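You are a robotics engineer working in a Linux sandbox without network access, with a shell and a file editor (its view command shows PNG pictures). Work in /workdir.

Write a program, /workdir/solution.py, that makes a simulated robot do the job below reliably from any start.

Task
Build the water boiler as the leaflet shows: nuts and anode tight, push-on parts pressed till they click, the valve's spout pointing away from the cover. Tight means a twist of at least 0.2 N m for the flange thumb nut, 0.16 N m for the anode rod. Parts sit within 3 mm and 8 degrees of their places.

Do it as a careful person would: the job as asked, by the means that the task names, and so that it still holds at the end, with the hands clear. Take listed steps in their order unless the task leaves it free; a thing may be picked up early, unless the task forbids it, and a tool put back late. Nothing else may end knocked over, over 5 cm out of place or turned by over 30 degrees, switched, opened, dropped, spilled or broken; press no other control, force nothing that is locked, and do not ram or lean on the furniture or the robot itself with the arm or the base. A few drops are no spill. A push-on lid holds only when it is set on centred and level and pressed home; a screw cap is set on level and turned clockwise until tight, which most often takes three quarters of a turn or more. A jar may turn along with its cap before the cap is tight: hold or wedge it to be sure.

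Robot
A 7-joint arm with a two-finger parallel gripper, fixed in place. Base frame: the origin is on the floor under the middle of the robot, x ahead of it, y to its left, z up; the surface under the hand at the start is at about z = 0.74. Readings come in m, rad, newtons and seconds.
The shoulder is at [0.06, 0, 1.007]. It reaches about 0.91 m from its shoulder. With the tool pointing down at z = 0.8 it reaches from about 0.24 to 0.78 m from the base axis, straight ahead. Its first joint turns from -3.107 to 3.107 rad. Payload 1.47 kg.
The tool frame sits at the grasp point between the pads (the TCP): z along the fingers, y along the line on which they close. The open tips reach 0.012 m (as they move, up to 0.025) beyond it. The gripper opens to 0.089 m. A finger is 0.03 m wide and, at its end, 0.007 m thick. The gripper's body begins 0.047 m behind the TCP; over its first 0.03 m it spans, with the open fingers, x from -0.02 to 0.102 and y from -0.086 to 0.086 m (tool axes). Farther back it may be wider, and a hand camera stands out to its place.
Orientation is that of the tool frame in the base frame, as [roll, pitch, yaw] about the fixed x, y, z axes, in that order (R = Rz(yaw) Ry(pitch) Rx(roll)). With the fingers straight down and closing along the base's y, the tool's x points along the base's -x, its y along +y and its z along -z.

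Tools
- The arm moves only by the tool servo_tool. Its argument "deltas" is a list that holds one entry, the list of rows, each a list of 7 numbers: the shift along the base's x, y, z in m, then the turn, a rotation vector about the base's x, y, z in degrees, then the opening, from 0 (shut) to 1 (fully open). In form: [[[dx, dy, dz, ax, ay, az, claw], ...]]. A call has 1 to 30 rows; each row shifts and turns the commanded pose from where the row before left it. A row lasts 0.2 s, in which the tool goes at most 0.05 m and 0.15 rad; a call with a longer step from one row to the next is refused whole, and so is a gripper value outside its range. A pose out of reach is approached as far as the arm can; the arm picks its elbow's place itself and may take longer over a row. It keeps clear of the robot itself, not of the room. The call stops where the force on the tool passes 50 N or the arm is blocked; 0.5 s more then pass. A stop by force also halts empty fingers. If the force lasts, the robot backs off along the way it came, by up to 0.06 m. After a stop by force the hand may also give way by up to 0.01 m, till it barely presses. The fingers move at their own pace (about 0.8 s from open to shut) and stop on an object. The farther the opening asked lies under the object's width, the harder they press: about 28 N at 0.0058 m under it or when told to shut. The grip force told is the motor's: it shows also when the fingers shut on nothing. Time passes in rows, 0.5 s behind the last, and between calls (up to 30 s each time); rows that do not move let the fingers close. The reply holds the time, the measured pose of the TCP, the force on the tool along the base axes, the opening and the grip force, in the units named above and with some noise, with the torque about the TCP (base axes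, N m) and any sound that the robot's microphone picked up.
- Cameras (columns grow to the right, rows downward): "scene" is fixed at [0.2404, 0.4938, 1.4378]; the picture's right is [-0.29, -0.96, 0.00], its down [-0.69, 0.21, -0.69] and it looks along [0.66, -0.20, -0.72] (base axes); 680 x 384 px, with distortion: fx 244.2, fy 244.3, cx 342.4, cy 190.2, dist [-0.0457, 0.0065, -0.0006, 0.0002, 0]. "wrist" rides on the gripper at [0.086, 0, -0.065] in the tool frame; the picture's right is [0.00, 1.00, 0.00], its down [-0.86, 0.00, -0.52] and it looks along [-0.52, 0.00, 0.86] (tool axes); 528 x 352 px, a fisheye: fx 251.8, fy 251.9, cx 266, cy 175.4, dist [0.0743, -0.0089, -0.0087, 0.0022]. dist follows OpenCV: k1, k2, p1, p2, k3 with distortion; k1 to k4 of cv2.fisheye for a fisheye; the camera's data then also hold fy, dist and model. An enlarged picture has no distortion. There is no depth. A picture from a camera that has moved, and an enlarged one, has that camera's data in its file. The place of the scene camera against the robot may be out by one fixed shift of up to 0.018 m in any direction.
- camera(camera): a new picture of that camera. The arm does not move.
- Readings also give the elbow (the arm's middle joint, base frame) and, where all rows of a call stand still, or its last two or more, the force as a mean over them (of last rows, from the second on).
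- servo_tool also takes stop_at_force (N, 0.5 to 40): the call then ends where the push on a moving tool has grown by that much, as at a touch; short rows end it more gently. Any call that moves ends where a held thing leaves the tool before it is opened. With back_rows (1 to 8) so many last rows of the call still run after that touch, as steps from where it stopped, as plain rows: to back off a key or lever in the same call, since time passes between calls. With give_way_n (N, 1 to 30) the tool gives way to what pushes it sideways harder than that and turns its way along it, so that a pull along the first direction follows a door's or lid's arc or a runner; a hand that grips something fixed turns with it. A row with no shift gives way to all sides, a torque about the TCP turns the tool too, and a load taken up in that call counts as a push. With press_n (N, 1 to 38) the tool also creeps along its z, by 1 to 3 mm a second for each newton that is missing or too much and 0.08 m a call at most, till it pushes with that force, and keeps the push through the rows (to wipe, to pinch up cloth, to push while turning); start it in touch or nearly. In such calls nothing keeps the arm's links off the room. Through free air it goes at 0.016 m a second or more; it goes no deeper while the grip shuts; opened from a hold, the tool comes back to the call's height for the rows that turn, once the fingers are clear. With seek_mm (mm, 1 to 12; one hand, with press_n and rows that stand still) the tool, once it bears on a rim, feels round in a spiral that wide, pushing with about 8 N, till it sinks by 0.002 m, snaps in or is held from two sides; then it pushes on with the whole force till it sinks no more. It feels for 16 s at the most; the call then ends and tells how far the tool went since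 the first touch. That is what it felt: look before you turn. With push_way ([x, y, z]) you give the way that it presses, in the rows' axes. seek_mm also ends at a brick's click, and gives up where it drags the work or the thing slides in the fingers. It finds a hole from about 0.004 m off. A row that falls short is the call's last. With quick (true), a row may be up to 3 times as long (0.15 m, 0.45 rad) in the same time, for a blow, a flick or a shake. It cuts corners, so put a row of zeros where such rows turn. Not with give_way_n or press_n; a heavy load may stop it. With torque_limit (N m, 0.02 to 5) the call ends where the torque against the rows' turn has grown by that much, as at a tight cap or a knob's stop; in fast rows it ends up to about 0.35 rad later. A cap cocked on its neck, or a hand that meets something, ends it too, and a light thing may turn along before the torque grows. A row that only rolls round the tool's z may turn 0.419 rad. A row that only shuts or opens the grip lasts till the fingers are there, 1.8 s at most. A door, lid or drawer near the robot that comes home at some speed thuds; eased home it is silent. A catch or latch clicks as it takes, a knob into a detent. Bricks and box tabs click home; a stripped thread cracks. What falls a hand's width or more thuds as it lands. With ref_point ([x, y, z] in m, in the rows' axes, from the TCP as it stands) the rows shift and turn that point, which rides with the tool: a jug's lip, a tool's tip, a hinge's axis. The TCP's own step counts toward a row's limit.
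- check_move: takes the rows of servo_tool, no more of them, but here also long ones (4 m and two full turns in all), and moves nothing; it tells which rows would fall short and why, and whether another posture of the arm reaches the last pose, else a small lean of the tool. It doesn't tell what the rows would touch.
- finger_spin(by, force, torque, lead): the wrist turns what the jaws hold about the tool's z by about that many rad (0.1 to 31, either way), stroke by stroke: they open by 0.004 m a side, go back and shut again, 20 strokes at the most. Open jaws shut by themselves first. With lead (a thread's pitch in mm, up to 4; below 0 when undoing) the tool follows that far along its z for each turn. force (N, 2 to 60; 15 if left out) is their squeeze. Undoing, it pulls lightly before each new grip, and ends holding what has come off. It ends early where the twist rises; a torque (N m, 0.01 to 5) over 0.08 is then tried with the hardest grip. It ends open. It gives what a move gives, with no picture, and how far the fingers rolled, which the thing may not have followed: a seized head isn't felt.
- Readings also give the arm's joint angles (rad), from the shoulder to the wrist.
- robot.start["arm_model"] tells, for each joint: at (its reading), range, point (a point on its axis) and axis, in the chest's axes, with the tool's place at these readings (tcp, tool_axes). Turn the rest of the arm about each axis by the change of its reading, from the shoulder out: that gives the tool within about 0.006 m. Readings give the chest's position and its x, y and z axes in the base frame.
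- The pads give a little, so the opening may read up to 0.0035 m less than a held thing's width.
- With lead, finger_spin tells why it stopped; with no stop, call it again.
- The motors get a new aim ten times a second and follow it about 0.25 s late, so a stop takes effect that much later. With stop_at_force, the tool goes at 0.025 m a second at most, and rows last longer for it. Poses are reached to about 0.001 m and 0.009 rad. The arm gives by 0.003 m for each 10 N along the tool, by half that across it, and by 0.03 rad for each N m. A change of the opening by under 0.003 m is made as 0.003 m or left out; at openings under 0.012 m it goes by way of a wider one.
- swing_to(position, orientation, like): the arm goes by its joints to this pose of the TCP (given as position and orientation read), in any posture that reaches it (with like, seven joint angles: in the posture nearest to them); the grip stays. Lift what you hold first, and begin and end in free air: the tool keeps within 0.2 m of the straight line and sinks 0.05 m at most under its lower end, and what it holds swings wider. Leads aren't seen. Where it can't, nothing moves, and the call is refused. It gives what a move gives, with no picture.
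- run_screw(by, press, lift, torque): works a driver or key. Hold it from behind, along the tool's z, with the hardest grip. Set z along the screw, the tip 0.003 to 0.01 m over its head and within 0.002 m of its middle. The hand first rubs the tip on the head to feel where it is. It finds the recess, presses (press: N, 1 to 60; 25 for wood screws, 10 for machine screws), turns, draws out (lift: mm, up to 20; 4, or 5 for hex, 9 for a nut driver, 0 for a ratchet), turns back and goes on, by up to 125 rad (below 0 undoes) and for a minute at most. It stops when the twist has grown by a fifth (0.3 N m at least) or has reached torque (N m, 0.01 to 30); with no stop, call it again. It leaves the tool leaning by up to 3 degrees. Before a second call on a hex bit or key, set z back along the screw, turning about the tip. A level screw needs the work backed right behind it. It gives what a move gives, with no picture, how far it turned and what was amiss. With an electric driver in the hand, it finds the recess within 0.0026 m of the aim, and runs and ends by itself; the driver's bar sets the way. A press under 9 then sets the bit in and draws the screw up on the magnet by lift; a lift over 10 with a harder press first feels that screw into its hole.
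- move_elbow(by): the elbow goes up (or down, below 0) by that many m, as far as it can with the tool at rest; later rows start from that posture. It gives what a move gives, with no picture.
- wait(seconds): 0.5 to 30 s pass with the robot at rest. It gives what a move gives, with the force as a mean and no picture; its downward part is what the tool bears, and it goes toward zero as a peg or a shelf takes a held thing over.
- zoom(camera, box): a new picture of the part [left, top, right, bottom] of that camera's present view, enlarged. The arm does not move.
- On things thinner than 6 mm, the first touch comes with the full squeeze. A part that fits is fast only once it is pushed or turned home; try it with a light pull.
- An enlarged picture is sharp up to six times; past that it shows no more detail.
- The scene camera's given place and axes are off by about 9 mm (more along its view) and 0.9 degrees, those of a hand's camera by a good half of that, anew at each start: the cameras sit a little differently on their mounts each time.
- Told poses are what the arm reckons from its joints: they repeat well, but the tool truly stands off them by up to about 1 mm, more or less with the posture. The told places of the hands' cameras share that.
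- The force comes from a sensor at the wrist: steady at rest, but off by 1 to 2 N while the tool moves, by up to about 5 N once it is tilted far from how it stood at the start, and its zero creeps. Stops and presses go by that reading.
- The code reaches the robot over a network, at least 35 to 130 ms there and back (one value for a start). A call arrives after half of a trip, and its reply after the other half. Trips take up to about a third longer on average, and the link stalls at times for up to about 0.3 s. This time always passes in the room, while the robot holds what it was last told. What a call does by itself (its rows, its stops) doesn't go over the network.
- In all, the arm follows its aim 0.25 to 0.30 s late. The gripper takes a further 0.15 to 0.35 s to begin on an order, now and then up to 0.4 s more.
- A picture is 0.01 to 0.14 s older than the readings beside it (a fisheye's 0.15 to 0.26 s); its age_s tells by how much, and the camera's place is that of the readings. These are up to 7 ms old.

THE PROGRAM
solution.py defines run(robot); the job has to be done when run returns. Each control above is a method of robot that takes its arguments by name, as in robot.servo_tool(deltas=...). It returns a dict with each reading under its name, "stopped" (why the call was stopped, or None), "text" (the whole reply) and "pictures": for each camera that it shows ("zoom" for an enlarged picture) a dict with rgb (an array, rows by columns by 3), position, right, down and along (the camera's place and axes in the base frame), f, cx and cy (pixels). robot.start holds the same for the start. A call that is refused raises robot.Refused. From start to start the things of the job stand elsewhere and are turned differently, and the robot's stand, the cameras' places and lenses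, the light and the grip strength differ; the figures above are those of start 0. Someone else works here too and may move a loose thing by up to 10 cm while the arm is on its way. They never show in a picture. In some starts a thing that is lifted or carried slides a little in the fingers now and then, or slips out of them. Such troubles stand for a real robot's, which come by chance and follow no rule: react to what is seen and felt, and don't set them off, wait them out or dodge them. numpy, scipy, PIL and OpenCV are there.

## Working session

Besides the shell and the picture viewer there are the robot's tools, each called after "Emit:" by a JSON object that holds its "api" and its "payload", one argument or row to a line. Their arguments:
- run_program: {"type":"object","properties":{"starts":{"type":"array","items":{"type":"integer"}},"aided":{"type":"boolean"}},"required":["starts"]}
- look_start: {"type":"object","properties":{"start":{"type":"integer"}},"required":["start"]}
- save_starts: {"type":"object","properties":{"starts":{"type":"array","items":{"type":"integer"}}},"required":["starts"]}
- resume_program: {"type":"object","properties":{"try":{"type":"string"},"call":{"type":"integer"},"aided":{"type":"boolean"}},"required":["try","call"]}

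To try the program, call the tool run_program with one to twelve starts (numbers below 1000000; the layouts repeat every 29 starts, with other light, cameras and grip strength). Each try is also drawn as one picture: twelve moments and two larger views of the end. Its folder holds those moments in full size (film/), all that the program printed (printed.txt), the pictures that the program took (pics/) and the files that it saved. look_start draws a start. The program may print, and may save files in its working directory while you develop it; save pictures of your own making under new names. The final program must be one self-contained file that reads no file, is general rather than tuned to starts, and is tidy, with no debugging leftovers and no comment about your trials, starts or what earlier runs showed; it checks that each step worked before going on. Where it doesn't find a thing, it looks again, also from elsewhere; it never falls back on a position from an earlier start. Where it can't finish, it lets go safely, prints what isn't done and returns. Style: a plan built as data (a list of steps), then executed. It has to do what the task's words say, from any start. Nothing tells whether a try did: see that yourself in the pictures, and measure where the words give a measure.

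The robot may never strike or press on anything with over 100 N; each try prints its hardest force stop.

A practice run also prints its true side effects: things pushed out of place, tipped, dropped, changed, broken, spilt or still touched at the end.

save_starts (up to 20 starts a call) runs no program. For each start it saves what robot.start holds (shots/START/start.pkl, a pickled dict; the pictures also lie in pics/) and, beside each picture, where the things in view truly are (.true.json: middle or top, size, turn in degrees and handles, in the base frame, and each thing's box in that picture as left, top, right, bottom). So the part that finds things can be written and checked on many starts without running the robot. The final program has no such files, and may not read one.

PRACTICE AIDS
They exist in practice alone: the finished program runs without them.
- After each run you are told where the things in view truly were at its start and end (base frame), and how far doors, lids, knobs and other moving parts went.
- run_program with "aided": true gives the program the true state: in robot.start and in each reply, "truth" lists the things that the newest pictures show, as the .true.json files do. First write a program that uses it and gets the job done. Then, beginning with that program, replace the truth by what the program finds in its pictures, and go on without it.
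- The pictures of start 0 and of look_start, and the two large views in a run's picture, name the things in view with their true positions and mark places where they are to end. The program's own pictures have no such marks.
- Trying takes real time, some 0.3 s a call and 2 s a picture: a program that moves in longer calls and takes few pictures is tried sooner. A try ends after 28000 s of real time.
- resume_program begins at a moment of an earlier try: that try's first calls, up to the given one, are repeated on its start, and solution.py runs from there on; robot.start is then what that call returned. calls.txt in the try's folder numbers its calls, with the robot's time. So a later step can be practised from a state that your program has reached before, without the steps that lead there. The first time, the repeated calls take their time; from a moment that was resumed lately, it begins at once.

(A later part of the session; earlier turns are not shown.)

```bash
cd /workdir && cat src/25_colours.py src/30_fit.py src/40_arm.py
```

```text
# ---------------------------------------------------------------- colours

# Mean brightness, yellowness and redness (see Picture.tones), then the lower triangle of their spread.
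COLOURS = {
    "black": (3.67, -0.24, -0.11, 0.34, -0.02, 0.06, -0.02, 0.03, 0.03),
    "blue": (4.27, -0.86, -0.56, 0.29, 0.01, 0.07, -0.02, 0.09, 0.04),
    "brass": (4.82, 0.23, 0.05, 0.34, -0.1, 0.07, -0.07, 0.03, 0.03),
    "brown": (3.75, 0.02, 0.34, 0.41, 0.0, 0.07, -0.04, 0.03, 0.06),
    "copper": (4.35, 0.21, 0.41, 0.26, -0.06, 0.09, -0.07, 0.07, 0.04),
    "floor": (4.82, -0.15, -0.08, 0.21, -0.01, 0.02, -0.01, 0.0, 0.02),
    "green": (4.61, 0.15, -0.65, 0.33, -0.04, 0.04, -0.04, -0.02, 0.09),
    "grey": (4.77, -0.29, -0.16, 0.28, -0.02, 0.03, -0.02, 0.02, 0.02),
    "hole": (3.13, -0.07, 0.06, 0.51, 0.1, 0.17, 0.03, 0.13, 0.07),
    "orange": (4.71, 0.55, 0.38, 0.27, -0.08, 0.15, -0.08, 0.05, 0.04),
    "red": (3.93, -0.16, 0.93, 0.31, -0.03, 0.05, -0.09, -0.03, 0.11),
    "steel": (5.22, -0.27, -0.15, 0.24, -0.01, 0.03, -0.01, 0.01, 0.02),
    "table": (4.82, -0.01, 0.0, 0.26, -0.02, 0.03, -0.02, 0.01, 0.02),
    "white": (5.23, -0.23, -0.13, 0.23, -0.02, 0.03, -0.02, 0.02, 0.02),
    "wood": (4.8, 0.07, 0.07, 0.3, -0.04, 0.04, -0.04, 0.02, 0.02),
    "zinc": (4.69, -0.16, -0.11, 0.32, -0.04, 0.04, -0.03, 0.02, 0.02),
}


# ---------------------------------------------------------------- pictures and shape fitting

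class Picture:
    """An enlarged (pinhole) picture of the wrist camera, with the hand as it stood."""

    def __init__(self, data, told_mount, mount, width, tint=(0, 0, 0)):
        self.rgb = np.asarray(data["rgb"], np.uint8)
        self.f, self.centre = data["f"], np.array([data["cx"], data["cy"]])
        self.tool = camera_pose(data) @ inverse(told_mount)
        self.width, self.tint = width, np.float32(tint)
        self.smooth = np.log(cv2.GaussianBlur(np.float32(self.rgb), (0, 0), 0.7) + 25)
        self.remount(mount)

    def remount(self, mount):
        self.camera = self.tool @ mount
        self.eye = self.camera[:3, 3]

    def project(self, points):
        p = (np.asarray(points) - self.eye) @ self.camera[:3, :3]
        return p[..., :2] / np.maximum(p[..., 2:], 1e-3) * self.f + self.centre

    def rays(self, pixels):
        flat = (np.asarray(pixels, float) - self.centre) / self.f
        return unit(np.concatenate([flat, np.ones_like(flat[..., :1])], -1) @ self.camera[:3, :3].T)

    def on_plane(self, pixels, z):
        rays = self.rays(pixels)
        return self.eye + rays * ((z - self.eye[2]) / np.minimum(rays[..., 2:], -1e-3))

    def holds(self, pixels, margin=2):
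        size = np.array(self.rgb.shape[1::-1])
        return ((pixels > margin) & (pixels < size - 1 - margin)).all(-1)

    @property
    def tones(self):
        """Each pixel's brightness, yellowness and redness; the last two count from the table's tint."""
        red, green, blue = cv2.split(np.log(cv2.GaussianBlur(np.float32(self.rgb), (0, 0), 0.8) + 12))
        return np.dstack([green, green - blue, red - green]) - self.tint

    def likeness(self):
        """For each colour, a half-size picture of how like it the pixels are, from 0 to 255."""
        tones, odds = self.tones[::2, ::2].copy(), {}
        for colour, numbers in COLOURS.items():
            spread = np.zeros((3, 3))
            spread[np.tril_indices(3)] = numbers[3:]
            off = cv2.transform(tones, np.linalg.inv(spread) @ np.c_[np.eye(3), -np.array(numbers[:3])])
            odds[colour] = (1 + np.einsum("ijk,ijk->ij", off, off) / 6) ** -2.25 / np.float32(np.linalg.det(spread) ** 0.5)
        best = functools.reduce(np.maximum, odds.values())
        dark_spot = cv2.morphologyEx(tones[..., 0], cv2.MORPH_BLACKHAT, cv2.getStructuringElement(cv2.MORPH_ELLIPSE, (13, 13)))
        odds["hole"] = np.maximum(odds["hole"], best * np.clip(2.5 * dark_spot - 0.5, 0, 1))
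        odds["brass"] = np.maximum(odds["brass"], 0.4 * odds["white"])  # glare bleaches brass
        return {colour: np.uint8(255 * odd / best) for colour, odd in odds.items()}

    def pixel_size(self, point):
        return max((point - self.eye) @ self.camera[:3, 2], 0.03) / self.f

    def sees(self, points, others=()):
        """Which points lie in the picture and are hidden neither by the hand nor by the others."""
        far, rays = norm(points - self.eye), unit(points - self.eye)
        seen = self.holds(self.project(points))
        for shape, pose in [(hand_at(self.width).shape, self.tool), *others]:
            seen[seen] = shape.cast(pose, self.eye, rays[seen])[0] > far[seen]
        return seen


def colour_match(pictures, shape, pose, others=()):
    """How well the pictures show the shape's colours where it is in view, from 0 to 1."""
    values = {}
    for picture in pictures:
        pixels = picture.project(apply(pose, shape.skin))
        pixels = np.random.default_rng(0).uniform(pixels.min(0), pixels.max(0), (900, 2))
        rays = picture.rays(pixels)
        far, which = shape.cast(pose, picture.eye, rays)
        seen = which >= 0
        seen[seen] = picture.sees(picture.eye + rays[seen] * far[seen, None], others)
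        for k, (column, row) in zip(which[seen], np.rint(pixels[seen] / 2).astype(int)):
            colour = shape.solids[k].colour
            values.setdefault(colour, []).append(picture.likeness[colour][row, column] / 255)
    groups = [group for colour, group in values.items() if colour != "hole"]
    return np.average([np.mean(g) for g in groups], weights=[len(g) ** 0.5 for g in groups]) if groups else 0.0


def camera_pose(data):
    axes = np.column_stack([data["right"], data["down"], data["along"]])
    return pose_of(data["position"], Rotation.from_matrix(axes).as_matrix())


def sample(image, pixels):
    pixels = np.asarray(pixels, np.float32)
    return cv2.remap(image, pixels[..., 0], pixels[..., 1], cv2.INTER_LINEAR, borderMode=cv2.BORDER_REPLICATE)


class Outline:
    """The visible edges of a posed shape in one picture, and the contrast found across them."""

    STEP = 0.5

    def __init__(self, picture, shape, pose, span, others=(), count=500):
        middle = apply(pose, shape.middle)
        size = picture.pixel_size(middle)
        edges = shape.edges(pose, picture.eye, max(3 * size, shape.reach / 60))
        self.index = np.flatnonzero(picture.sees(edges[:, :3] + 0.12 * MM * edges[:, 6:], [(shape, pose), *others]))
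        self.index = self.index[::len(self.index) // count + 1]
        edges = edges[self.index]
        self.points, self.pixels = edges[:, :3], picture.project(edges[:, :3])
        along = unit(picture.project(edges[:, :3] + 0.1 * MM * edges[:, 3:6]) - self.pixels)
        self.across = along[:, ::-1] * [1, -1]
        self.offsets = np.arange(-span, span + self.STEP / 2, self.STEP)
        self.contrast = np.zeros((len(edges), len(self.offsets)))
        self.border = np.zeros(len(edges), bool)
        local = (self.points - picture.eye) @ picture.camera[:3, :3]
        slope = np.c_[self.across, -(self.across * local[:, :2]).sum(1) / local[:, 2]] * picture.f / local[:, 2:]
        self.slope = slope @ picture.camera[:3, :3].T
        if not len(edges):
            return
        steps = np.r_[self.offsets[0] - self.STEP, self.offsets, self.offsets[-1] + self.STEP]
        line = self.pixels[:, None] + steps[:, None] * self.across[:, None]
        profile = sum(sample(picture.smooth, line + k * along[:, None]) for k in (-1.3, 0, 1.3)) / 3
        self.contrast = norm(profile[:, 2:] - profile[:, :-2]) * picture.holds(line[:, 1:-1], 1)
        colours = np.array([s.colour for s in shape.solids] + ["table"])
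        sides = [colours[shape.cast(pose, picture.eye, picture.rays(self.pixels + k * self.across))[1]] for k in (-1.5, 1.5)]
        self.border = sides[0] != sides[1]
        self.weight = np.where(self.border, 1.0, 0.3)

    def motion(self, frame):
        """Pixels that each edge moves across itself per shift along and turn about the frame's axes."""
        return np.c_[self.slope @ frame[:3, :3], np.cross(self.points - frame[:3, 3], self.slope) @ frame[:3, :3]]

    def strength(self):
        return self.contrast ** 2 / (self.contrast ** 2 + 0.06 ** 2)

    def nearest(self, spread):
        """Offset and strength of the best edge near each point."""
        c = self.contrast
        peak = (c[:, 1:-1] >= c[:, :-2]) & (c[:, 1:-1] > c[:, 2:])
        worth = peak * np.sqrt(c[:, 1:-1]) * np.exp(-0.5 * (self.offsets[1:-1] / spread) ** 2)
        rows, best = np.arange(len(c)), worth.argmax(1) + 1
        before, top, after = c[rows, best - 1], c[rows, best], c[rows, best + 1]
        fine = np.clip(0.5 * (after - before) / np.maximum(2 * top - before - after, 1e-6), -0.5, 0.5)
        return self.offsets[best] + fine * self.STEP, self.strength()[rows, best] * (worth.max(1) > 0)


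def moved(pose, frame, step):
    """The pose after a shift along and a turn about the axes of frame."""
    return frame @ shift(*step[:3]) @ turn(*step[3:]) @ inverse(frame) @ pose


def fit_shape(pictures, shape, pose, play, axes=None, others=(), pivot=None):
    """Moves a pose till the shape's edges lie on the edges in the pictures.

    play holds how far the pose may be out: three shifts in mm and three turns in degrees, along and
    about axes. Returns the pose and the share of the shape's borders that the pictures bear out.
    """
    play = np.array(play, float) * np.repeat([MM, DEG], 3)
    pivot = shape.middle if pivot is None else pivot
    chance = np.random.default_rng(0)
    total = np.zeros(6)

    def outlines(span):
        frame = pose_of(apply(pose, pivot), None if axes is None else axes[:3, :3])
        found = [Outline(p, shape, pose, span, others) for p in pictures]
        return frame, [o for o in found if len(o.points) > 3]

    frame, found = outlines(1)
    if not found:
        return pose, 0.0
    blur = max(np.sqrt(np.mean((o.motion(frame) * play) ** 2, 0).sum()) for o in found)
    share = 1.0
    while blur * share > 1.0:
        frame, found = outlines(min(np.ceil(2.2 * blur * share), 60))
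        steps = chance.uniform(-1.6, 1.6, (700, 6)) * play * share
        steps[0] = 0
        worth = -0.004 * (((total + steps) / (play + 1e-9)) ** 2).sum(1) * sum(o.weight.sum() for o in found)
        for o in found:
            wide = max(1.0, 0.22 * blur * share) / o.STEP
            strength = ndimage.maximum_filter1d(np.sqrt(o.strength() * np.minimum(o.contrast / 0.2, 1)), int(wide) | 1, 1)
            strength = ndimage.gaussian_filter1d(strength, wide / 2, 1, mode="constant")
            columns = np.clip((steps @ o.motion(frame).T - o.offsets[0]) / o.STEP + 0.5, 0, len(o.offsets) - 1).astype(int)
            worth += strength[np.arange(len(o.points)), columns] @ o.weight
        step = steps[worth.argmax()]
        pose, total, share = moved(pose, frame, step), total + step, share * 0.5
    for spread in (2.5, 1.8, 1.3, 1.0):
        frame, found = outlines(5)
        normal, pull = np.eye(6), -total / (play + 1e-12)
        for o in found:
            offset, strength = o.nearest(spread)
            weight = o.weight * strength / (1 + (offset / spread) ** 2) ** 2
            motion = o.motion(frame) * play
            normal += motion.T @ (motion * weight[:, None])
            pull += motion.T @ (offset * weight)
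        step = np.linalg.solve(normal, pull) * play
        pose, total = moved(pose, frame, step), total + step
    borne = [((np.abs(o.nearest(1.0)[0]) < 1.5) * o.nearest(1.0)[1])[o.border] for o in outlines(4)[1]]
    borne = np.concatenate([np.zeros(3), *borne])
    return pose, float(borne.mean())


def fit_mount(pictures, shape, pose, told_mount):
    """The camera's true place on the hand, and the shape's pose, from pictures taken all round it."""
    play = np.r_[[8 * MM] * 3, [DEG] * 3, 20 * MM, 20 * MM, 3 * MM, 0.05 * DEG, 0.05 * DEG, 5 * DEG]
    first, guess = pose, np.zeros(12)

    def unpack(values):
        step = values * play
        return moved(told_mount, told_mount, step[:6]), moved(first, first, step[6:])

    def misses(values, sightings):
        mount, pose = unpack(values)
        for picture in pictures:
            picture.remount(mount)
        return np.concatenate([values, *[trust * (picture.project(apply(pose, points)) - pixels).ravel()
                                         for picture, points, pixels, trust in sightings]])

    for slack in (1.4, 0.35, 0.07):
        sightings = []
        for picture in pictures:
            seen, trust = fit_shape([picture], shape, pose, slack * np.array([8, 8, 6, 0.7, 0.7, 1.5]))
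            outline = Outline(picture, shape, seen, 1, count=40)
            sightings.append((picture, apply(inverse(seen), outline.points), outline.pixels, trust ** 2))
        guess = least_squares(misses, guess, loss="soft_l1", args=(sightings,)).x
        misses(guess, sightings)
        mount, pose = unpack(guess)
    return mount, pose, np.median([sighting[3] for sighting in sightings]) ** 0.5


# ---------------------------------------------------------------- the arm

FULL_OPENING = 0.0887
MAST = np.array([-0.11, 0.17])
WRIST = np.array([0, 0, -0.247])
STILL = np.zeros(6)


def hand_down(yaw, lean=0.0):
    """The tool pointing down with its camera toward yaw; lean swings the fingers to the camera's side."""
    return turn(z=yaw) @ turn(x=np.pi) @ turn(y=lean)


class Kinematics:
    """The arm's joints, kept with the elbow up and with little twist in the upper arm and forearm."""

    TWIST = np.array([0, 0, 1, 0, 0.25, 0, 0])

    def __init__(self, start):
        model, chest = start["arm_model"], np.array(start["chest position"])
        self.reading, self.limits = np.array(model["at"]), np.array(model["range"])
        self.points, self.axes = np.array(model["point"]) + chest, unit(model["axis"])
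        self.tool = pose_of(np.array(model["tcp"]) + chest, Rotation.from_matrix(np.array(model["tool_axes"]).T).as_matrix())
        self.shoulder = self.points[0]

    def forward(self, joints):
        """The tool's pose, and a point and the axis of each joint."""
        turns = Rotation.from_rotvec(self.axes * (joints - self.reading)[:, None]).as_matrix()
        rotation, offset, points, axes = np.eye(3), np.zeros(3), np.empty((7, 3)), np.empty((7, 3))
        for k in range(7):
            points[k], axes[k] = rotation @ self.points[k] + offset, rotation @ self.axes[k]
            rotation = rotation @ turns[k]
            offset = points[k] - rotation @ self.points[k]
        return pose_of(offset, rotation) @ self.tool, points, axes

    def solve(self, pose, near=None):
        """Joint angles that reach the pose with some room to their limits, or None."""
        behind = apply(pose, WRIST) - self.shoulder
        if not 0.13 < norm(behind) < 0.73:
            return None
        if near is None:
            joints = np.array([heading(behind), 0.1, 0, 1.5, 0, 1.3, 0])
            joints[6] = heading(self.forward(joints)[0][:3, :3].T @ pose[:3, 0])
        else:
            joints = np.array(near, float)
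        for _ in range(25):
            reached, points, axes = self.forward(joints)
            miss = np.r_[pose[:3, 3] - reached[:3, 3], 0.3 * turn_between(reached, pose)]
            if norm(miss) < 2e-4:
                break
            left, gains, right = np.linalg.svd(np.vstack([np.cross(axes, reached[:3, 3] - points).T, 0.3 * axes.T]))
            step, idle = right[:6].T @ (left.T @ miss * gains / (gains ** 2 + 1e-4)), right[6]
            step -= 0.6 * idle * (idle @ (self.TWIST * (joints + step))) / (idle @ (self.TWIST * idle) + 0.02)
            joints += step * min(1, 0.5 / np.abs(step).max())
        else:
            return None
        if near is None:
            joints[6] = wrap(joints[6])
        room = np.minimum(joints - self.limits[:, 0], self.limits[:, 1] - joints)
        return joints if room.min() > 0.05 and joints[3] > 0.58 and joints[5] > -1.2 and norm(points[3, :2] - MAST) > 0.11 else None

    def forearm(self, joints):
        """Points on the wrist's housing and the forearm."""
        _, points, axes = self.forward(joints)
        back = axes[4] * np.sign(axes[4] @ (points[3] - points[4]))
        return np.vstack([ball(points[4] + way, 0.05) for way in (0.045 * axes[5], -0.045 * axes[5], *np.outer(np.arange(5), 0.06 * back))])


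class Arm:
    """The robot's controls, with a record of where the tool is and where it is aimed."""

    def __init__(self, robot):
        self.robot, self.kinematics = robot, Kinematics(robot.start)
        self.lens = robot.start["pictures"]["wrist"]
        self.heard, self.tint = "", np.zeros(3)
        self.note(robot.start)
        self.aim, self.doubt = self.pose, 1.0
        self.opening = min(self.width, FULL_OPENING)
        self.told_mount = self.mount = inverse(self.pose) @ camera_pose(self.lens)

    def note(self, reply):
        self.reply, self.stopped = reply, reply["stopped"]
        self.pose = pose_of(reply["position"], Rotation.from_euler("xyz", reply["orientation"]).as_matrix())
        self.joints, self.width = np.array(reply["joint angles"]), reply["gripper_width"]
        self.force, self.torque = np.array(reply["force"]), np.array(reply["wrist_torque"])
        self.heard += reply["text"]

    def call(self, control, **arguments):
        self.note(getattr(self.robot, control)(**arguments))

    def lose_aim(self):
        """After a touch the robot has set its own aim; take the reading till free moves tell better."""
        self.aim, self.doubt = self.pose, 4.0

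    def rows(self, rows, **options):
        claw = float(np.clip(self.opening / FULL_OPENING, 0, 1))
        self.call("servo_tool", deltas=[[[*map(float, row), claw] for row in rows]], **options)

    def move(self, *poses, step=0.025, rest=1, free=True, **options):
        """Moves the tool straight through the poses; returns False if it did not get there."""
        rows, goal = [], poses[-1]
        for last, pose in zip([self.aim, *poses], poses):
            way, rotation = pose[:3, 3] - last[:3, 3], turn_between(last, pose)
            count = int(max(1, np.ceil(norm(way) / step), np.ceil(norm(rotation) / 0.14)))
            rows += [np.r_[way, rotation / DEG] / count] * count
        rows += [STILL] * rest
        for first in range(0, len(rows), 30):
            self.rows(rows[first:first + 30], **options)
            if self.stopped:
                break
        if self.stopped or norm(self.pose[:3, 3] - goal[:3, 3]) > 6 * MM:
            self.lose_aim()
            return False
        self.aim = goal
        if free and self.doubt:
            share = self.doubt / (self.doubt + 1)
            self.aim = pose_of(goal[:3, 3] + share * (self.pose[:3, 3] - goal[:3, 3]),
                               (turn(*share * turn_between(goal, self.pose)) @ goal)[:3, :3])
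            self.doubt = share
        return True

    def swing(self, goal, joints):
        """Goes by the joints to the goal; returns False if that was refused or stopped."""
        angles = Rotation.from_matrix(goal[:3, :3]).as_euler("xyz")
        try:
            self.call("swing_to", position=goal[:3, 3].tolist(), orientation=angles.tolist(), like=joints.tolist())
        except self.robot.Refused:
            return False
        self.aim, self.doubt = goal, 0.0
        if self.stopped or norm(self.pose[:3, 3] - goal[:3, 3]) > 3 * MM:
            self.lose_aim()
        return not self.stopped

    def fingers(self, opening):
        self.opening = float(np.clip(opening, 0, FULL_OPENING))
        self.rows([STILL])

    def look(self, points):
        """An enlarged picture of the wrist camera that holds these points."""
        local = apply(inverse(self.pose @ self.mount), points)
        local[:, 2] = np.maximum(local[:, 2], 0.01)
        lens = self.lens
        matrix = np.array([[lens["f"], 0, lens["cx"]], [0, lens["fy"], lens["cy"]], [0, 0, 1]])
        pixels = cv2.fisheye.projectPoints(local[None], np.zeros(3), np.zeros(3), matrix, np.array(lens["dist"], float))[0][0]
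        size = np.array(lens["rgb"].shape[1::-1])
        half = np.minimum(np.maximum(np.ptp(pixels, axis=0) / 2, 45), size / 2)
        centre = np.clip((pixels.min(0) + pixels.max(0)) / 2, half, size - half)
        return self.enlarge([*(centre - half), *(centre + half)])

    def enlarge(self, box):
        reply = self.robot.zoom(camera="wrist", box=[float(side) for side in box])
        return Picture(reply["pictures"]["zoom"], self.told_mount, self.mount, self.width, self.tint)


def ball(centre, radius, ways=unit([w for w in itertools.product((-1, 0, 1), repeat=3) if any(w)])):
    """Points that stand for a ball."""
    return centre + radius * ways
```

```bash
cd /workdir && cat src/60_find.py src/65_scene.py
```

```text
# ---------------------------------------------------------------- finding things

CELL, GRID_CORNER, GRID = 2 * MM, np.array([-0.6, -1.1]), np.array([950, 1150])


def cell_of(points):
    return np.clip(np.rint((points[..., :2] - GRID_CORNER) / CELL), 0, GRID - 1).astype(int)


def place_of(cells):
    return GRID_CORNER + CELL * np.asarray(cells)


def cells_inside(corners):
    return cv2.fillConvexPoly(np.zeros(GRID, np.uint8), np.int32(np.rint((corners - GRID_CORNER) / CELL))[:, ::-1].copy(), 1)


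def distance_to_zero(cells):
    return cv2.distanceTransform(np.uint8(cells), cv2.DIST_L2, 5) * CELL


class TopView:
    """The table as seen from straight above, put together from several pictures."""

    def __init__(self, pictures):
        self.pictures = pictures
        self.unexplained = [np.full(p.likeness["table"].shape, 255, np.uint8) for p in pictures]
        for picture, mask in zip(pictures, self.unexplained):
            self.blank(picture, mask, hand_at(picture.width).shape, picture.tool)

    @staticmethod
    def blank(picture, mask, shape, pose):
        for skin in shape.skins:
            points = apply(pose, skin)
            points = points[(points - picture.eye) @ picture.camera[:3, 2] > 0.02]
            if len(points):
                cv2.fillConvexPoly(mask, cv2.convexHull(np.int32(np.rint(picture.project(points) / 2))), 0)

    def explain(self, shape, pose):
        """Leaves the pixels of a known thing out of all later searches."""
        for picture, mask in zip(self.pictures, self.unexplained):
            self.blank(picture, mask, shape, pose)

    def layer(self, colour, z):
        """How like a colour the level plane at height z looks, by cells along x and y."""
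        sums = np.zeros((*GRID, 2), np.float32)
        for picture, mask in zip(self.pictures, self.unexplained):
            rows, columns = picture.rgb.shape[:2]
            corners = picture.on_plane([(0, 0), (columns, 0), (0, rows), (columns, rows)], z)[:, :2]
            cells = cell_of(corners)
            low, size = cells.min(0), np.ptp(cells, axis=0)
            if size.min() > 0:
                plane = np.column_stack([(0, CELL, 0), (CELL, 0, 0), np.r_[place_of(low), z] - picture.eye])
                lens = np.array([[picture.f, 0, picture.centre[0]], [0, picture.f, picture.centre[1]], [0, 0, 2]])
                sums[low[0]:low[0] + size[0], low[1]:low[1] + size[1]] += cv2.warpPerspective(
                    np.dstack([picture.likeness[colour] & mask, mask]), lens @ picture.camera[:3, :3].T @ plane,
                    (int(size[1]), int(size[0])), flags=cv2.INTER_LINEAR | cv2.WARP_INVERSE_MAP)
        return sums[..., 0] / np.maximum(sums[..., 1], 255)

    def guesses(self, kind, rest, floor, area, count):
        """The likeliest poses in the area of a thing that lies in some way at height floor, each with its score."""
        patches, anchor, yaws = pattern(kind, rest)
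        size = SHAPES[kind].reach / CELL
        stride = max(1, int(size / 20))
        layers = [self.layer(patch.colour, floor + patch.height) for patch in patches]
        likely = (cv2.blur(layers[0], (2 * stride + 1,) * 2) * area)[::stride, ::stride]
        cells = np.argwhere(likely > 0.2)
        cells = cells[np.argsort(-likely[tuple(cells.T)])[:30000]] * stride
        index = cells @ [GRID[1], 1]

        def score(index, yaw, every):
            product = 1.0
            for layer, patch in zip(layers, patches):
                steps = np.rint(patch.probes[::every] @ turn(z=yaw)[:2, :2].T / CELL).astype(int) @ [GRID[1], 1]
                shown = layer.take(index[:, None] + steps, mode="clip") @ patch.signs[::every] * every
                product = product * np.maximum(0.95 * shown + 0.05, 0.02) ** patch.weight
            return product

        scores = np.zeros((len(cells), len(yaws)))
        for k, yaw in enumerate(yaws):
            best = np.argsort(-score(index, yaw, 6))[:10000 // len(yaws)]
            scores[best, k] = score(index[best], yaw, 1)
        if kind == "leaflet":
            scores *= np.abs(wrap(yaws - heading(place_of(cells).T)[:, None])) < 40 * DEG
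        found = []
        while len(found) < count and scores.size and scores.max() > 0.12:
            best, k = np.unravel_index(scores.argmax(), scores.shape)
            found.append((scores[best, k], standing_at(*place_of(cells[best]), floor, yaws[k]) @ anchor))
            near = norm(cells - cells[best]) < max(0.6 * size, 8)
            scores[np.ix_(near, np.abs(wrap(yaws - yaws[k])) < 2)] = 0
        return found


@dataclass
class Patch:
    """An area of one colour. Probes with a sign below zero lie just outside it, where the colour should end."""
    colour: str
    height: float
    probes: np.ndarray
    signs: np.ndarray
    weight: float


@functools.lru_cache(maxsize=None)
def pattern(kind, rest):
    """A lying thing from above: its patches, its pose at them, and the turns that are worth trying."""
    shape, pose = SHAPES[kind], resting(kind, rest)
    axis, step = np.linspace(*(1.15 * shape.reach + 10 * MM) * np.array([-1, 1]), 121, retstep=True)
    flat = np.stack(np.meshgrid(axis, axis, indexing="ij"), -1).reshape(-1, 2)
    heights, which = shape.from_above(pose, flat)
    colours = np.array([s.colour for s in shape.solids] + [""])[which]
    bands = np.rint((heights - np.median(heights[which >= 0])) / 0.04)

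    def depth(mask):
        return ndimage.distance_transform_edt(mask.reshape(121, 121)).ravel() * step

    def telling(mask):
        return np.sqrt(mask.sum()) * (0.1 if colours[mask][0] == "wood" else 1)

    masks = [(colours == c) & (bands == b) for c, b in sorted(set(zip(colours, bands))) if c]
    masks = [mask for mask in masks if mask.sum() * step ** 2 > 30 * MM ** 2 and heights[mask].mean() < 0.14]
    masks.sort(key=telling, reverse=True)
    deepest = flat[depth(masks[0]) > 0.8 * depth(masks[0]).max()]
    centre = deepest[norm(deepest - deepest.mean(0)).argmin()]
    chance, patches = np.random.default_rng(0), []
    for mask in masks:
        colour, weight = colours[mask][0], telling(mask) / sum(map(telling, masks))
        round_it = (depth(~mask) > 2 * MM) & (depth(~mask) < 6 * MM + 0.1 * shape.reach) & (colours != colour) & (colour != "table")
        probes = np.vstack([chance.choice(flat[m], 60) for m in (mask, round_it) if m.any()]) - centre
        patches.append(Patch(colour, heights[mask].mean(), probes, np.repeat([1, -0.8], 60)[:len(probes)] / 60, weight))
    turned = rest[0] % 180 or kind == "valve" or any(isinstance(s, Block) for s in shape.solids)
    yaws = np.linspace(0, 2 * np.pi, int(np.clip(shape.reach / MM, 20, 72)) if turned else 1, endpoint=False)
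    return patches, shift(*-centre) @ pose, yaws


def table_tint(pictures):
    """The yellowness and redness of the commonest warm colour in the pictures."""
    tones = np.concatenate([p.tones[::4, ::4, 1:].reshape(-1, 2) for p in pictures])
    counts, bins, _ = np.histogram2d(*tones.T, 100, [[-0.2, 0.8]] * 2, weights=np.clip(tones.sum(1), 0, 1) ** 3)
    peak = np.unravel_index(ndimage.gaussian_filter(counts, 1.5).argmax(), counts.shape)
    return np.float32([0, *(bins[list(peak)] + 0.005)])


def table_outline(view):
    """The corners of the table top."""
    bare = np.uint8(cv2.blur(view.layer("table", TABLE_Z), (5, 5)) > 0.6)
    bare = cv2.morphologyEx(bare, cv2.MORPH_OPEN, np.ones((15, 15), np.uint8))
    _, labels, stats, _ = cv2.connectedComponentsWithStats(cv2.dilate(bare, np.ones((31, 31), np.uint8)))
    if len(stats) < 2:
        raise Trouble("the table was not seen")
    cells = np.argwhere((labels == 1 + stats[1:, cv2.CC_STAT_AREA].argmax()) & (bare > 0))
    return place_of(cv2.boxPoints(cv2.minAreaRect(np.int32(cells))))


def lying_frame(pose):
    """Level axes, with x along the heading of the pose's axis."""
    return turn(z=heading(pose[:3, 2]))


def measure(pictures, thing, pose, others, slack):
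    """Fits a thing at rest, which may be slack mm from the pose; returns its pose and how sure that is."""
    shape = thing.shape
    skin = apply(pose, shape.skin[::len(shape.skin) // 60 + 1])
    others = [(s, p) for s, p in others if norm(apply(p, s.middle) - skin.mean(0)) < s.reach + shape.reach + 0.12]
    shown = sorted(((p.sees(skin, others).mean(), k) for k, p in enumerate(pictures)), reverse=True)
    pictures = [pictures[k] for share, k in shown[:3] if share > max(0.15, 0.6 * shown[0][0])]
    if not pictures:
        return pose, 0.0
    lies, swing = abs(pose[2, 2]) < 0.95, min(slack * MM / shape.reach / DEG, 12)
    roll = 12 if lies and thing.kind == "valve" else 0
    rise = 3 if thing.kind == "element" else 1.5 if lies and thing.kind in ("anode", "thermostat") else 0.7
    pose, share = fit_shape(pictures, shape, pose, (slack, slack, rise, roll, 3 * lies, swing), lying_frame(pose), others)
    return pose, share * np.sqrt(min(1, colour_match(pictures, shape, pose, others) / 0.6))


# ---------------------------------------------------------------- what is where

STOCK = {"tank": 1, "leaflet": 1, "cover": 1, "element": 1, "rack": 1, "stand": 1, "thermostat": 1, "blue collar": 1,
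         "red collar": 1, "anode cap": 1, "anode": 1, "valve": 1, "gasket": 1, "knob": 1, "pipe cap": 1, "lamp": 1,
         "bush": 4, "nut": 4}
PARTS = set(STOCK) - {"tank", "leaflet", "rack", "stand"}
PEGS = {"anode", "thermostat", "lamp"}
SURE, FAIR = 0.7, 0.48


def is_toppled(kind, pose):
    return kind not in PEGS | {"valve"} and tilt(pose) > 20 * DEG


@dataclass(eq=False)
class Thing:
    """Something on the table. While its trust is zero it is lost, and its pose is where it was last seen."""
    kind: str
    shape: Shape
    pose: np.ndarray = None
    trust: float = 0.0

    @property
    def middle(self):
        return apply(self.pose, self.shape.middle)

    @property
    def skin(self):
        return apply(self.pose, self.shape.skin)


@functools.lru_cache(maxsize=100)
def top_of(shape, pose_numbers):
    """The cells under a posed shape, and its heights there."""
    pose = np.reshape(pose_numbers, (4, 4))
    cells = cell_of(apply(pose, shape.skin))
    window = tuple(slice(low, high + 1) for low, high in zip(cells.min(0), cells.max(0)))
    cells = np.moveaxis(np.mgrid[window], 0, -1)
    return window, shape.from_above(pose, place_of(cells.reshape(-1, 2)))[0].reshape(cells.shape[:2])


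class Relief:
    """The heights of all that the hand has to keep clear of, cell by cell."""

    def __init__(self, ground, solids):
        self.heights, self.widened = ground.copy(), {}
        for shape, pose in solids:
            window, heights = top_of(shape, tuple(pose.flat))
            self.heights[window] = np.maximum(self.heights[window], np.rint(heights / MM))

    def room(self, points, margin):
        """How high each point is over all that lies within margin mm of it sideways."""
        if margin not in self.widened:
            size = 2 * round(margin * MM / CELL) + 1
            self.widened[margin] = cv2.dilate(self.heights, cv2.getStructuringElement(cv2.MORPH_ELLIPSE, (size, size)))
        cells = cell_of(points)
        return points[..., 2] - self.widened[margin][cells[..., 0], cells[..., 1]] * MM

    def crowding(self, tool, opening):
        """A cost that is 0 where the hand has ample room and grows to infinity where it would touch."""
        hand, cost = hand_at(opening), 0.0
        for points, gap, margins in ((hand.fingers, 1.8 * MM, (8, 6, 4, 2)), (hand.rest, 5 * MM, (16, 10, 6, 4))):
            points = apply(tool, points)
            cost += next((c for c, m in zip((0, 0.3, 0.8, 2), margins) if self.room(points, m).min() > gap), np.inf)
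        return cost

    def hides(self, point, eye):
        way = eye - point
        return self.room(point + np.outer(np.arange(0.02, norm(way), 0.005), unit(way)), 2).min() < 0


class Scene:
    """The table and the things on it."""

    def __init__(self, shoulder):
        self.shoulder = shoulder
        self.things = [Thing(kind, SHAPES[kind]) for kind, count in STOCK.items() for _ in range(count)]
        self.tank = self.things[0]
        self.inland = self.area = self.ground = None

    def set_table(self, corners):
        """Takes all that lies beyond the table's far sides as wall, and the robot's column as a post."""
        table = cells_inside(corners)
        self.inland, self.area = distance_to_zero(table), distance_to_zero(1 - table) < 0.03
        sides = np.roll(corners, -1, axis=0) - corners
        front = np.abs(((self.shoulder[:2] - corners) * unit(sides)[:, ::-1] * [1, -1]).sum(1)).argmin()
        opened = np.roll(corners, -front, axis=0)
        opened[:2] += unit(opened[1] - opened[2])
        self.ground = np.where(cells_inside(opened), TABLE_Z / MM, 1500).astype(np.int16)
        cv2.circle(self.ground, tuple(map(int, cell_of(self.shoulder)[::-1])), round(0.085 / CELL), 1150, -1)

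    def of_kind(self, kind):
        return [thing for thing in self.things if thing.kind == kind]

    def solids(self, *but, lost=False):
        return [(t.shape, t.pose) for t in self.things if t.pose is not None and t not in but and (t.trust or lost)]

    def relief(self, *but):
        return Relief(self.ground, self.solids(*but, lost=True))

    def floors(self, high):
        """The levels that a thing may lie on, each with its area."""
        found = [(TABLE_Z, self.area)]
        if high:
            heights = Relief(self.ground, [(self.tank.shape, self.tank.pose)]).heights
            levels, counts = np.unique(heights[heights > self.ground], return_counts=True)
            found += [(z * MM, distance_to_zero(heights != z) < 0.015) for z in levels[counts * CELL ** 2 > 0.005]]
        return found

    def is_taken(self, thing, pose):
        """Whether a known thing fills much of the space that this thing would need."""
        core = apply(pose, thing.shape.middle + 0.8 * (thing.shape.skin[::3] - thing.shape.middle))
        return any((other.shape.distance(other.pose, core) < -MM).mean() > 0.25
                   for other in self.things if other.trust and {thing.kind, other.kind} != {"element", "stand"})

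    def offers(self, view, floors, thing, count):
        """Poses at which the pictures show a lost thing, each with its trust, the likeliest first."""
        guesses = [guess for rest in RESTS[thing.kind] for floor, area in floors
                   for guess in view.guesses(thing.kind, rest, floor, area, count)]
        slack, best = 3 + min(thing.shape.reach / MM / 20, 7), max([0] + [score for score, _ in guesses])
        fits = [measure(view.pictures, thing, pose, self.solids(), slack) for score, pose in guesses if score > 0.45 * best]
        return sorted(fits, key=lambda fit: 0.2 * is_toppled(thing.kind, fit[0]) - fit[1])

    def search(self, pictures, high=False):
        """Looks for the lost things in pictures taken from above; the surest finds are booked first."""
        view, floors, offers = TopView(pictures), self.floors(high), {}
        for shape, pose in self.solids():
            view.explain(shape, pose)
        for choosy, kind in itertools.product((True, False), STOCK):
            lost = [thing for thing in self.of_kind(kind) if not thing.trust]
            key = kind, len(self.solids())
            if lost and key not in offers:
                offers[key] = self.offers(view, floors if kind in PARTS else floors[:1], lost[0], len(lost) + 2)
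            for pose, trust in offers.get(key, []):
                doubtful = SHAPES[kind].reach < 0.08 and (trust < SURE or is_toppled(kind, pose))
                if lost and trust > FAIR and not (choosy and doubtful) and not self.is_taken(lost[0], pose):
                    lost.sort(key=lambda t: 1 if t.pose is None else norm(t.pose[:3, 3] - pose[:3, 3]))
                    thing = lost.pop(0)
                    thing.pose, thing.trust = pose, trust
                    view.explain(thing.shape, pose)

    def refresh(self, picture):
        """Checks the things in a picture from above, and looks for those that have gone."""
        gone = []
        for thing in self.things:
            if thing.trust and picture.sees(thing.skin[::7], self.solids(thing)).mean() > 0.75:
                pose, trust = measure([picture], thing, thing.pose, self.solids(thing), 3)
                if trust < max(0.4, 0.7 * thing.trust):
                    gone.append(thing)
                elif thing.shape.reach < 0.1 or norm(pose[:3, 3] - thing.pose[:3, 3]) > 5 * MM:
                    thing.pose = pose
        for thing in gone:
            thing.trust = 0.0
        self.search([picture])

    def free_spots(self, thing):
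        """Places on the table that are easy to reach and have room all round, the best first."""
        rise = self.relief(thing).heights * MM - TABLE_Z
        room = np.minimum.reduce([distance_to_zero(rise < 0.003), distance_to_zero(rise < 0.05) - 0.035, self.inland - 0.03])
        cells = np.argwhere(room[::10, ::10] > 0.7 * thing.shape.reach + 0.005) * 10
        places = place_of(cells)
        cost = (np.maximum(thing.shape.reach + 0.05 - room[tuple(cells.T)], 0) * 10 + norm(places - thing.middle[:2])
                + np.maximum(np.abs(norm(places - self.shoulder[:2]) - 0.5) - 0.08, 0) * 6)
        spots = []
        for place in places[np.argsort(cost)[:400]]:
            if all(norm(place - spot) > 0.1 for spot in spots):
                spots.append(place)
        return spots[:3]
```

```bash
cd /workdir && cat src/70_plan.py src/75_pilot.py
```

```text
# ---------------------------------------------------------------- the plan

@dataclass(frozen=True)
class Step:
    """A part and its place on the tank. Heights are those of the part's foot over the tank's, in mm."""
    part: str
    place: tuple
    entry: float      # where the part first meets what takes it
    loose: float      # how far it slides without being fastened
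    home: float       # where it ends
    fastening: str = "lay"
    torque: float = 0.0
    turns: int = 24   # how many turns about its axis are as good as each other

    def pose(self, height, yaw=0.0):
        return at(*self.place, height) @ turn(z=yaw)


PLAN = [
    Step("gasket", FLANGE, 105, 100, 100),
    Step("element", FLANGE, 113, 43, 43, turns=4),
    *[Step("bush", stud, 144, 116, 116) for stud in STUDS],
    *[Step("nut", stud, 144, 135, 128, "screw", 0.3) for stud in STUDS],
    Step("anode", ANODE_BOSS, 107, 40, 31, "screw", 0.25),
    Step("thermostat", FLANGE, 137.5, 60, 52.3, "click"),
    Step("anode cap", ANODE_BOSS, 120, 104, 100, "click"),
    Step("cover", FLANGE, 190, 104, 100, "click", turns=4),
    Step("lamp", LAMP_HOLDER, 110, 108, 100, "click"),
    Step("knob", FLANGE, 190, 183, 179, "click"),
    Step("blue collar", COLD_PIPE, 134, 104, 100, "click"),
    Step("red collar", HOT_PIPE, 134, 104, 100, "click"),
    Step("pipe cap", HOT_PIPE, 134, 118, 114, "click"),
    Step("valve", COLD_PIPE, 134, 118, 114, "click", turns=1),
]


# ---------------------------------------------------------------- choosing a grasp

HANDLES = {"element": [2], "anode": [1], "thermostat": [1], "cover": [1], "lamp": [1], "valve": [0, 1]}
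EITHER_WAY_UP = {"gasket", "bush", "nut", "blue collar", "red collar"}
PAD_SPOTS = np.array(list(itertools.product((0, 4, -4, 8, -8, 11, -11, 14, -14), (*np.arange(-10.5, 8), 9, 11, 14)))) * MM


@dataclass
class Grasp:
    cost: float
    grip: np.ndarray     # the part's pose in the tool frame
    target: np.ndarray   # where the part is let go
    width: float
    opening: float


def pinches(kind, pose):
    """The ways to pinch a part: the line of closing, the width, and points that the pads may bear on, 1 mm apart."""
    shape, axis = SHAPES[kind], pose[:3, 2]
    across = unit(np.cross(UP, axis)) if abs(axis[2]) < 0.99 else pose[:3, 0]
    ring = np.array([np.cos(a) * across + np.sin(a) * np.cross(axis, across) for a in np.arange(36) * 10 * DEG])
    for solid in (shape.solids[k] for k in HANDLES.get(kind, [0])):
        line = apply(pose, np.outer(np.arange(solid.low + MM / 2, solid.high, MM), UP))
        yield from ((way, 2 * solid.radius, line) for way in ring if abs(way[2]) < 0.51)
        for low, high in {(solid.low, solid.high), (0.0, 2 * shape.middle[2])}:
            if abs(axis[2]) < 0.3 and high - low < 0.07:
                radius = 0.9 * (solid.radius if low else min(s.radius for s in shape.solids[:2]))
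                for skew in (0, 10, -10, 20, -20) if kind == "lamp" and not low else (0,):
                    way = apply(turn(z=skew * DEG), axis)
                    width = np.ptp(apply(pose, shape.skin) @ way) if skew else high - low
                    yield from ((side * way, width, apply(pose, (low + high) / 2 * UP) + radius * ring) for side in (-1, 1))


class GraspPlanner:
    """Finds a grasp with which the hand can both take a thing and let it go at one of the targets."""

    def __init__(self, arm, relief, thing, targets, slant):
        """slant holds the least and most lean of the tool at the target; below zero the camera is on the low side."""
        self.arm, self.relief, self.thing, self.targets, self.slant = arm, relief, thing, targets, slant
        self.reaches = {}

    def strain(self, tool, top):
        """A cost for the arm's posture at a pose; it is best reached straight down from height top."""
        key = (*np.rint(tool[:3, 3] / 0.01), *np.rint(tool[:3, 1:3].ravel() * 20))
        if key not in self.reaches:
            kinematics, self.reaches[key] = self.arm.kinematics, np.inf
            low = kinematics.solve(tool)
            if low is not None and self.relief.room(kinematics.forearm(low), 16).min() > 0.01:
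                rises = ((max(top - tool[2, 3], 0.06), 0), (0.06, 1.5))
                self.reaches[key] = (next((c for up, c in rises if kinematics.solve(shift(z=up) @ tool, low) is not None), np.inf)
                                     + 0.05 * low[6] ** 2 + kinematics.TWIST @ low ** 2
                                     + 2 * max(0.9 - low[3], low[3] - 2.7, abs(low[6]) - 2.6, -0.5 - low[5], 0))
        return self.reaches[key]

    def cost_at(self, part, grip, opening, top):
        tool = part @ inverse(grip)
        cost = self.relief.crowding(tool, opening)
        if np.isfinite(cost):
            eye = apply(tool, self.arm.mount[:3, 3]) + 0.05 * UP
            cost += self.strain(tool, top) + self.relief.hides(apply(tool, 0.02 * UP), eye)
        return cost

    def attitudes(self):
        """The tool's turns that are worth trying, each with a first cost."""
        for closing, width, bearing in pinches(self.thing.kind, self.thing.pose):
            down = unit(closing * closing[2] - UP)
            for lean in np.r_[-60:61:10, -15:16:10] * DEG:
                tool = pose_of(bearing.mean(0), np.column_stack([np.cross(closing, down), closing, down])) @ turn(y=lean)
                there = self.targets[0] @ inverse(self.thing.pose) @ tool
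                slant = np.arctan2(there[2, 0], -there[2, 2])
                if self.slant[0] - DEG < slant < self.slant[1] + DEG and abs(there[2, 1]) < 0.55:
                    endwise = abs(closing @ self.thing.pose[:3, 2])
                    yield lean ** 2 + 2.5 * abs(slant) + 6 * closing[2] ** 2 + endwise * (31 - 30 * endwise), tool, width, bearing

    def grips(self, attitude, width, bearing):
        """Grips in one attitude, by where on the pads the part is held, each with a cost; the firmest first."""
        thing, tips = self.thing, np.vstack([hand_at(width).tips, hand_at(width + 0.008).tips])
        origins = np.c_[-PAD_SPOTS[:, 0], np.zeros(len(PAD_SPOTS)), PAD_SPOTS[:, 1] - tip_depth(width)]
        on_pad = apply(inverse(attitude), bearing) - origins[:, None]
        inset = np.minimum(15 * MM - np.abs(on_pad[..., 0]), tip_depth(width) - on_pad[..., 2])
        firmness = np.clip(inset / (4 * MM), 0, 1).sum(1)
        tips = apply(attitude, tips + origins[:, None])
        shut, wide = thing.shape.distance(thing.pose, tips).reshape(len(tips), 2, -1).min(2).T
        good = (firmness > 1.5) & (shut > -0.6 * MM) & (wide > 1.8 * MM)
        for move in (np.eye(4), self.targets[0] @ inverse(thing.pose)):
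            good &= self.relief.room(apply(move, tips), 2).min(1) > 1.8 * MM
        costs = 8 / np.clip(firmness, 0.1, 14) + (PAD_SPOTS[:, 0] / 0.014) ** 2 + 0.1 * np.abs(PAD_SPOTS[:, 1]) / 0.014
        good = [k for k in np.argsort(costs) if good[k]]
        columns = [[k for k in good if PAD_SPOTS[k, 0] == x] for x in set(PAD_SPOTS[good, 0])]
        for k in sorted((k for column in columns for k in column[:7:3]), key=costs.__getitem__):
            yield costs[k], inverse(attitude @ shift(*origins[k])) @ thing.pose

    def spares_part(self, grip, width, opening):
        """Whether the hand meets the part with nothing but its pads."""
        shape, shut, wide = self.thing.shape, hand_at(width), hand_at(opening)
        above = (grip @ inverse(self.thing.pose))[:3, 2]
        passing = np.vstack([wide.fingers[::3] + lift * above for lift in (0, 0.012, 0.025)])
        return (shape.distance(grip, shut.fingers).min() > -0.6 * MM and shape.distance(grip, passing).min() > 1.8 * MM
                and shape.distance(grip, np.vstack([shut.rest, wide.rest])).min() > 4 * MM)

    def best(self):
        best, found = None, 0
        for first_cost, attitude, width, bearing in sorted(self.attitudes(), key=lambda option: option[0]):
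            if best and (first_cost + 0.6 > best.cost or found > 40):
                break
            for grip_cost, grip in self.grips(attitude, width, bearing):
                taking, opening = min((self.cost_at(self.thing.pose, grip, width + gap, TABLE_Z + 0.18) + extra, width + gap)
                                      for gap, extra in ((0.016, 0), (0.008, 0.6)))
                cost = first_cost + grip_cost + taking
                if cost >= (best.cost if best else np.inf) or not self.spares_part(grip, width, opening):
                    continue
                leaving = [self.cost_at(target, grip, width + 0.009, TABLE_Z + 0.2) + 0.002 * k for k, target in enumerate(self.targets)]
                if np.isfinite(min(leaving)):
                    found += 1
                    if not best or cost + min(leaving) < best.cost:
                        best = Grasp(cost + min(leaving), grip, self.targets[np.argmin(leaving)], width, opening)
                    break
        return best


# ---------------------------------------------------------------- moving about and looking

TILE_BOX, TILE_LEAN = [146, 0, 386, 240], 18.5 * DEG
SURVEY = [(0.38, (-50, -14, 22, 58, 94)), (0.6, (100, 75, 50, 25, 0, -25, -50)), (0.76, (-40, -14, 12, 38, 64, 90))]
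CALIBRATION_VIEWS = [(-140, 0, 0.24), (-50, 0, 0.22), (0, 25, 0.27), (50, 0, 0.22), (140, 0, 0.24)]


class Pilot:
    """Takes the hand and what it holds from place to place, clear of the scene, and looks round."""

    def __init__(self, robot):
        self.arm = Arm(robot)
        self.scene = Scene(self.arm.kinematics.shoulder)
        self.held = self.grip = None

    def on_table(self, radius, angle):
        return np.r_[self.scene.shoulder[:2], TABLE_Z] + radius * level(angle)

    def polar(self, point):
        way = point[:2] - self.scene.shoulder[:2]
        return norm(way), heading(way)

    def route(self, goal, joints, bulge, relief):
        """Poses on the way to the goal and their cost. A held part is kept low, so that it cannot fall far."""
        arm, hand = self.arm, hand_at(max(self.arm.width, self.arm.opening))
        cargo = apply(self.grip, self.held.shape.skin) if self.held else hand.tips
        body, stride = np.vstack([hand.fingers[::5], hand.rest, cargo]), 0.02 if self.held else 0.035
        rough = np.array([apply(arm.kinematics.forward(q)[0], body[::40]) for q in np.linspace(arm.joints, joints, 9)])
        shares = np.linspace(0, 1, 2 + int(norm(np.diff(rough, axis=0)).sum(0).max() / stride))
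        poses, heights = [], []
        for share in shares:
            between = arm.joints + share * (joints - arm.joints)
            pose = arm.kinematics.forward(between)[0] if share else arm.aim
            aside = bulge * np.sin(np.pi * share) * level(self.polar(pose[:3, 3])[1])
            poses.append(shift(*aside) @ pose)
            points = np.vstack([apply(pose, body), arm.kinematics.forearm(between)]) + aside
            lift = max((0.014 if self.held else 0.025) - relief.room(points, 20).min(), TABLE_Z + 0.045 - points[:, 2].min())
            heights.append(pose[2, 3] + (lift if self.held and 0 < share < 1 else max(lift, 0)))
        apart = np.abs(np.subtract.outer(*[np.arange(len(shares))] * 2))
        heights = (np.array(heights) - np.maximum(apart - 1, 0) * 1.2 * stride).max(1)
        poses = [shift(z=height - pose[2, 3]) @ pose for pose, height in zip(poses, heights)]
        wrists = np.array([apply(pose, WRIST) - self.scene.shoulder for pose in poses])
        excess = np.maximum(norm(wrists[:, :2]) - 0.076 - np.sqrt(np.maximum(0.646 ** 2 - wrists[:, 2] ** 2, 0)), 0)
        poses = [shift(*-over * level(heading(wrist))) @ pose for pose, wrist, over in zip(poses, wrists, excess)]
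        return poses, heights.mean() + 0.3 * abs(bulge) + 5 * excess.max()

    def travel(self, goal):
        """Goes straight up as far as needed, over what is in the way, and straight down to the goal."""
        arm, joints, relief = self.arm, self.arm.kinematics.solve(goal), self.scene.relief(self.held)
        if joints is None:
            raise Trouble("a pose is out of reach")
        poses, cost = min((self.route(goal, joints, bulge, relief) for bulge in (0, -0.1, 0.1, -0.2)), key=lambda route: route[1])
        if cost > 1.45:
            raise Trouble("no free way was found")
        for leg in ([poses[0]], poses[1:], [goal]):
            if len(leg) > 1 or norm(leg[0] - arm.aim).max() > MM:
                self.glide(*leg, step=0.03 if self.held else 0.045, rest=0)

    def glide(self, *poses, **options):
        """A move through free air, which has to end at its goal with the held part still there."""
        done = self.arm.move(*poses, **options)
        self.check_hold()
        if not done:
            raise Trouble(f"the arm did not get where it was going ({self.arm.stopped})")

    def rise(self, height):
        self.glide(shift(z=height) @ self.arm.aim, step=0.015)

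    def check_hold(self):
        arm, thing = self.arm, self.held
        if thing and arm.reply["finger_force"] < (0.8 if thing.kind == "gasket" else 6):
            thing.pose = standing_at(*apply(arm.pose @ self.grip, thing.shape.middle)[:2]) @ resting(thing.kind, RESTS[thing.kind][0])
            thing.trust, self.held = 0.0, None
            raise Trouble(f"the {thing.kind} is not in the fingers")

    def view_from_above(self, point, height=0.36, farthest=0.76, aside=(0, 0, 0)):
        """A picture of the table round a point, or None if the camera cannot get there."""
        arm, relief, (radius, angle) = self.arm, self.scene.relief(), self.polar(point)
        arm.opening = FULL_OPENING
        for outward, yaw in itertools.product((0, 0.07, -0.07, -0.15), (0, 60, -60, 120, -120)):
            eye = self.on_table(np.clip(radius, 0.3, farthest) + outward, angle) + height * UP + aside
            attitude = turn(*swing_onto(-UP, self.on_table(radius, angle) - eye)) @ hand_down(angle + yaw * DEG, TILE_LEAN)
            tool = shift(*eye) @ attitude @ shift(*-arm.mount[:3, 3])
            joints = arm.kinematics.solve(tool)
            if joints is not None and joints[1] > -0.8 and relief.room(apply(tool, hand_at(FULL_OPENING).rest), 20).min() > 0.02:
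                self.travel(tool)
                if np.abs(joints - arm.joints).max() > 0.2:
                    arm.swing(tool, joints)
                arm.rows([STILL])
                return arm.enlarge(TILE_BOX)
        return None

    def sweep(self, turned=0.0, **options):
        """Pictures of all of the table that is in reach."""
        points = [self.on_table(radius, angle * DEG + turned) for radius, angles in SURVEY for angle in angles]
        points = [p for p in points if self.scene.area[tuple(cell_of(ball(p, 0.1)).T)].any()]
        return [picture for picture in (self.view_from_above(p, 0.42, **options) for p in points) if picture]

    def calibrate(self, pictures):
        """Finds the tank roughly, looks at it from all sides and learns from that where the camera sits."""
        arm, scene, view = self.arm, self.scene, TopView(pictures)
        scene.set_table(table_outline(view))
        for thing in (scene.tank, *scene.of_kind("leaflet")):
            guesses = view.guesses(thing.kind, UPRIGHT, TABLE_Z, scene.area, 3)
            fits = [fit_shape([max(pictures, key=lambda p: p.sees(apply(pose, thing.shape.skin[::9])).sum())],
                              thing.shape, pose, (14, 14, 8, 0, 0, 4)) + (score,) for score, pose in guesses]
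            if fits:
                thing.pose = max(fits, key=lambda fit: fit[1] * fit[2])[0]
                thing.pose[2, 3] = TABLE_Z
                view.explain(thing.shape, thing.pose)
        if scene.tank.pose is None:
            raise Trouble("the tank was not seen")
        centre, relief, views = apply(scene.tank.pose, 0.11 * UP), scene.relief(), []
        for yaw, lean, far in CALIBRATION_VIEWS:
            tool = shift(*centre) @ hand_down(self.polar(centre)[1] + yaw * DEG, lean * DEG) @ shift(*-apply(arm.mount, [0, -0.2 * far, far]))
            if arm.kinematics.solve(tool) is not None and relief.room(apply(tool, hand_at(FULL_OPENING).rest), 30).min() > 0.02:
                self.travel(tool)
                arm.rows([STILL])
                views.append(arm.enlarge([116, 0, 416, 300]))
        mount, pose, trust = fit_mount(views, scene.tank.shape, scene.tank.pose, arm.told_mount) if len(views) > 2 else (None, None, 0)
        if trust < 0.55:
            raise Trouble("the tank could not be measured")
        arm.mount, scene.tank.pose, scene.tank.trust = mount, pose, trust

    def survey(self, turned=0.0):
        """Finds the table and all that stands on it."""
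        pictures = self.sweep(turned, farthest=0.6)
        self.arm.tint = self.arm.tint + table_tint(pictures)
        for picture in pictures:
            picture.tint = np.float32(self.arm.tint)
        self.calibrate(pictures)
        for picture in pictures:
            picture.remount(self.arm.mount)
        self.scene.set_table(table_outline(TopView(pictures)))
        self.scene.search(pictures)
        (element,), (stand,) = self.scene.of_kind("element"), self.scene.of_kind("stand")
        if element.trust and not stand.trust:
            stand.pose = standing_at(*element.pose[:2, 3], yaw=heading(element.pose[:3, 0]))

    def locate(self, thing):
        """Looks at a thing from above; if it has gone, looks round about and then all over the table."""
        scene = self.scene
        if thing.pose is not None:
            last = thing.middle
            ways = [level(self.polar(last)[1] + angle * DEG) for angle in (45, 135, 225, 315)]
            views = [(last, 0)] + [(last + 0.06 * way, 0.08 * way) for way in ways] + [(last + 0.22 * way, 0) for way in ways]
            for point, aside in views:
                picture = self.view_from_above(point, aside=aside)
                if picture:
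                    scene.refresh(picture)
                    if not thing.trust:
                        scene.search([picture], high=True)
                if thing.trust:
                    return
        scene.search(self.sweep(12 * DEG), high=True)
        if not thing.trust:
            raise Trouble(f"the {thing.kind} was not found")
```

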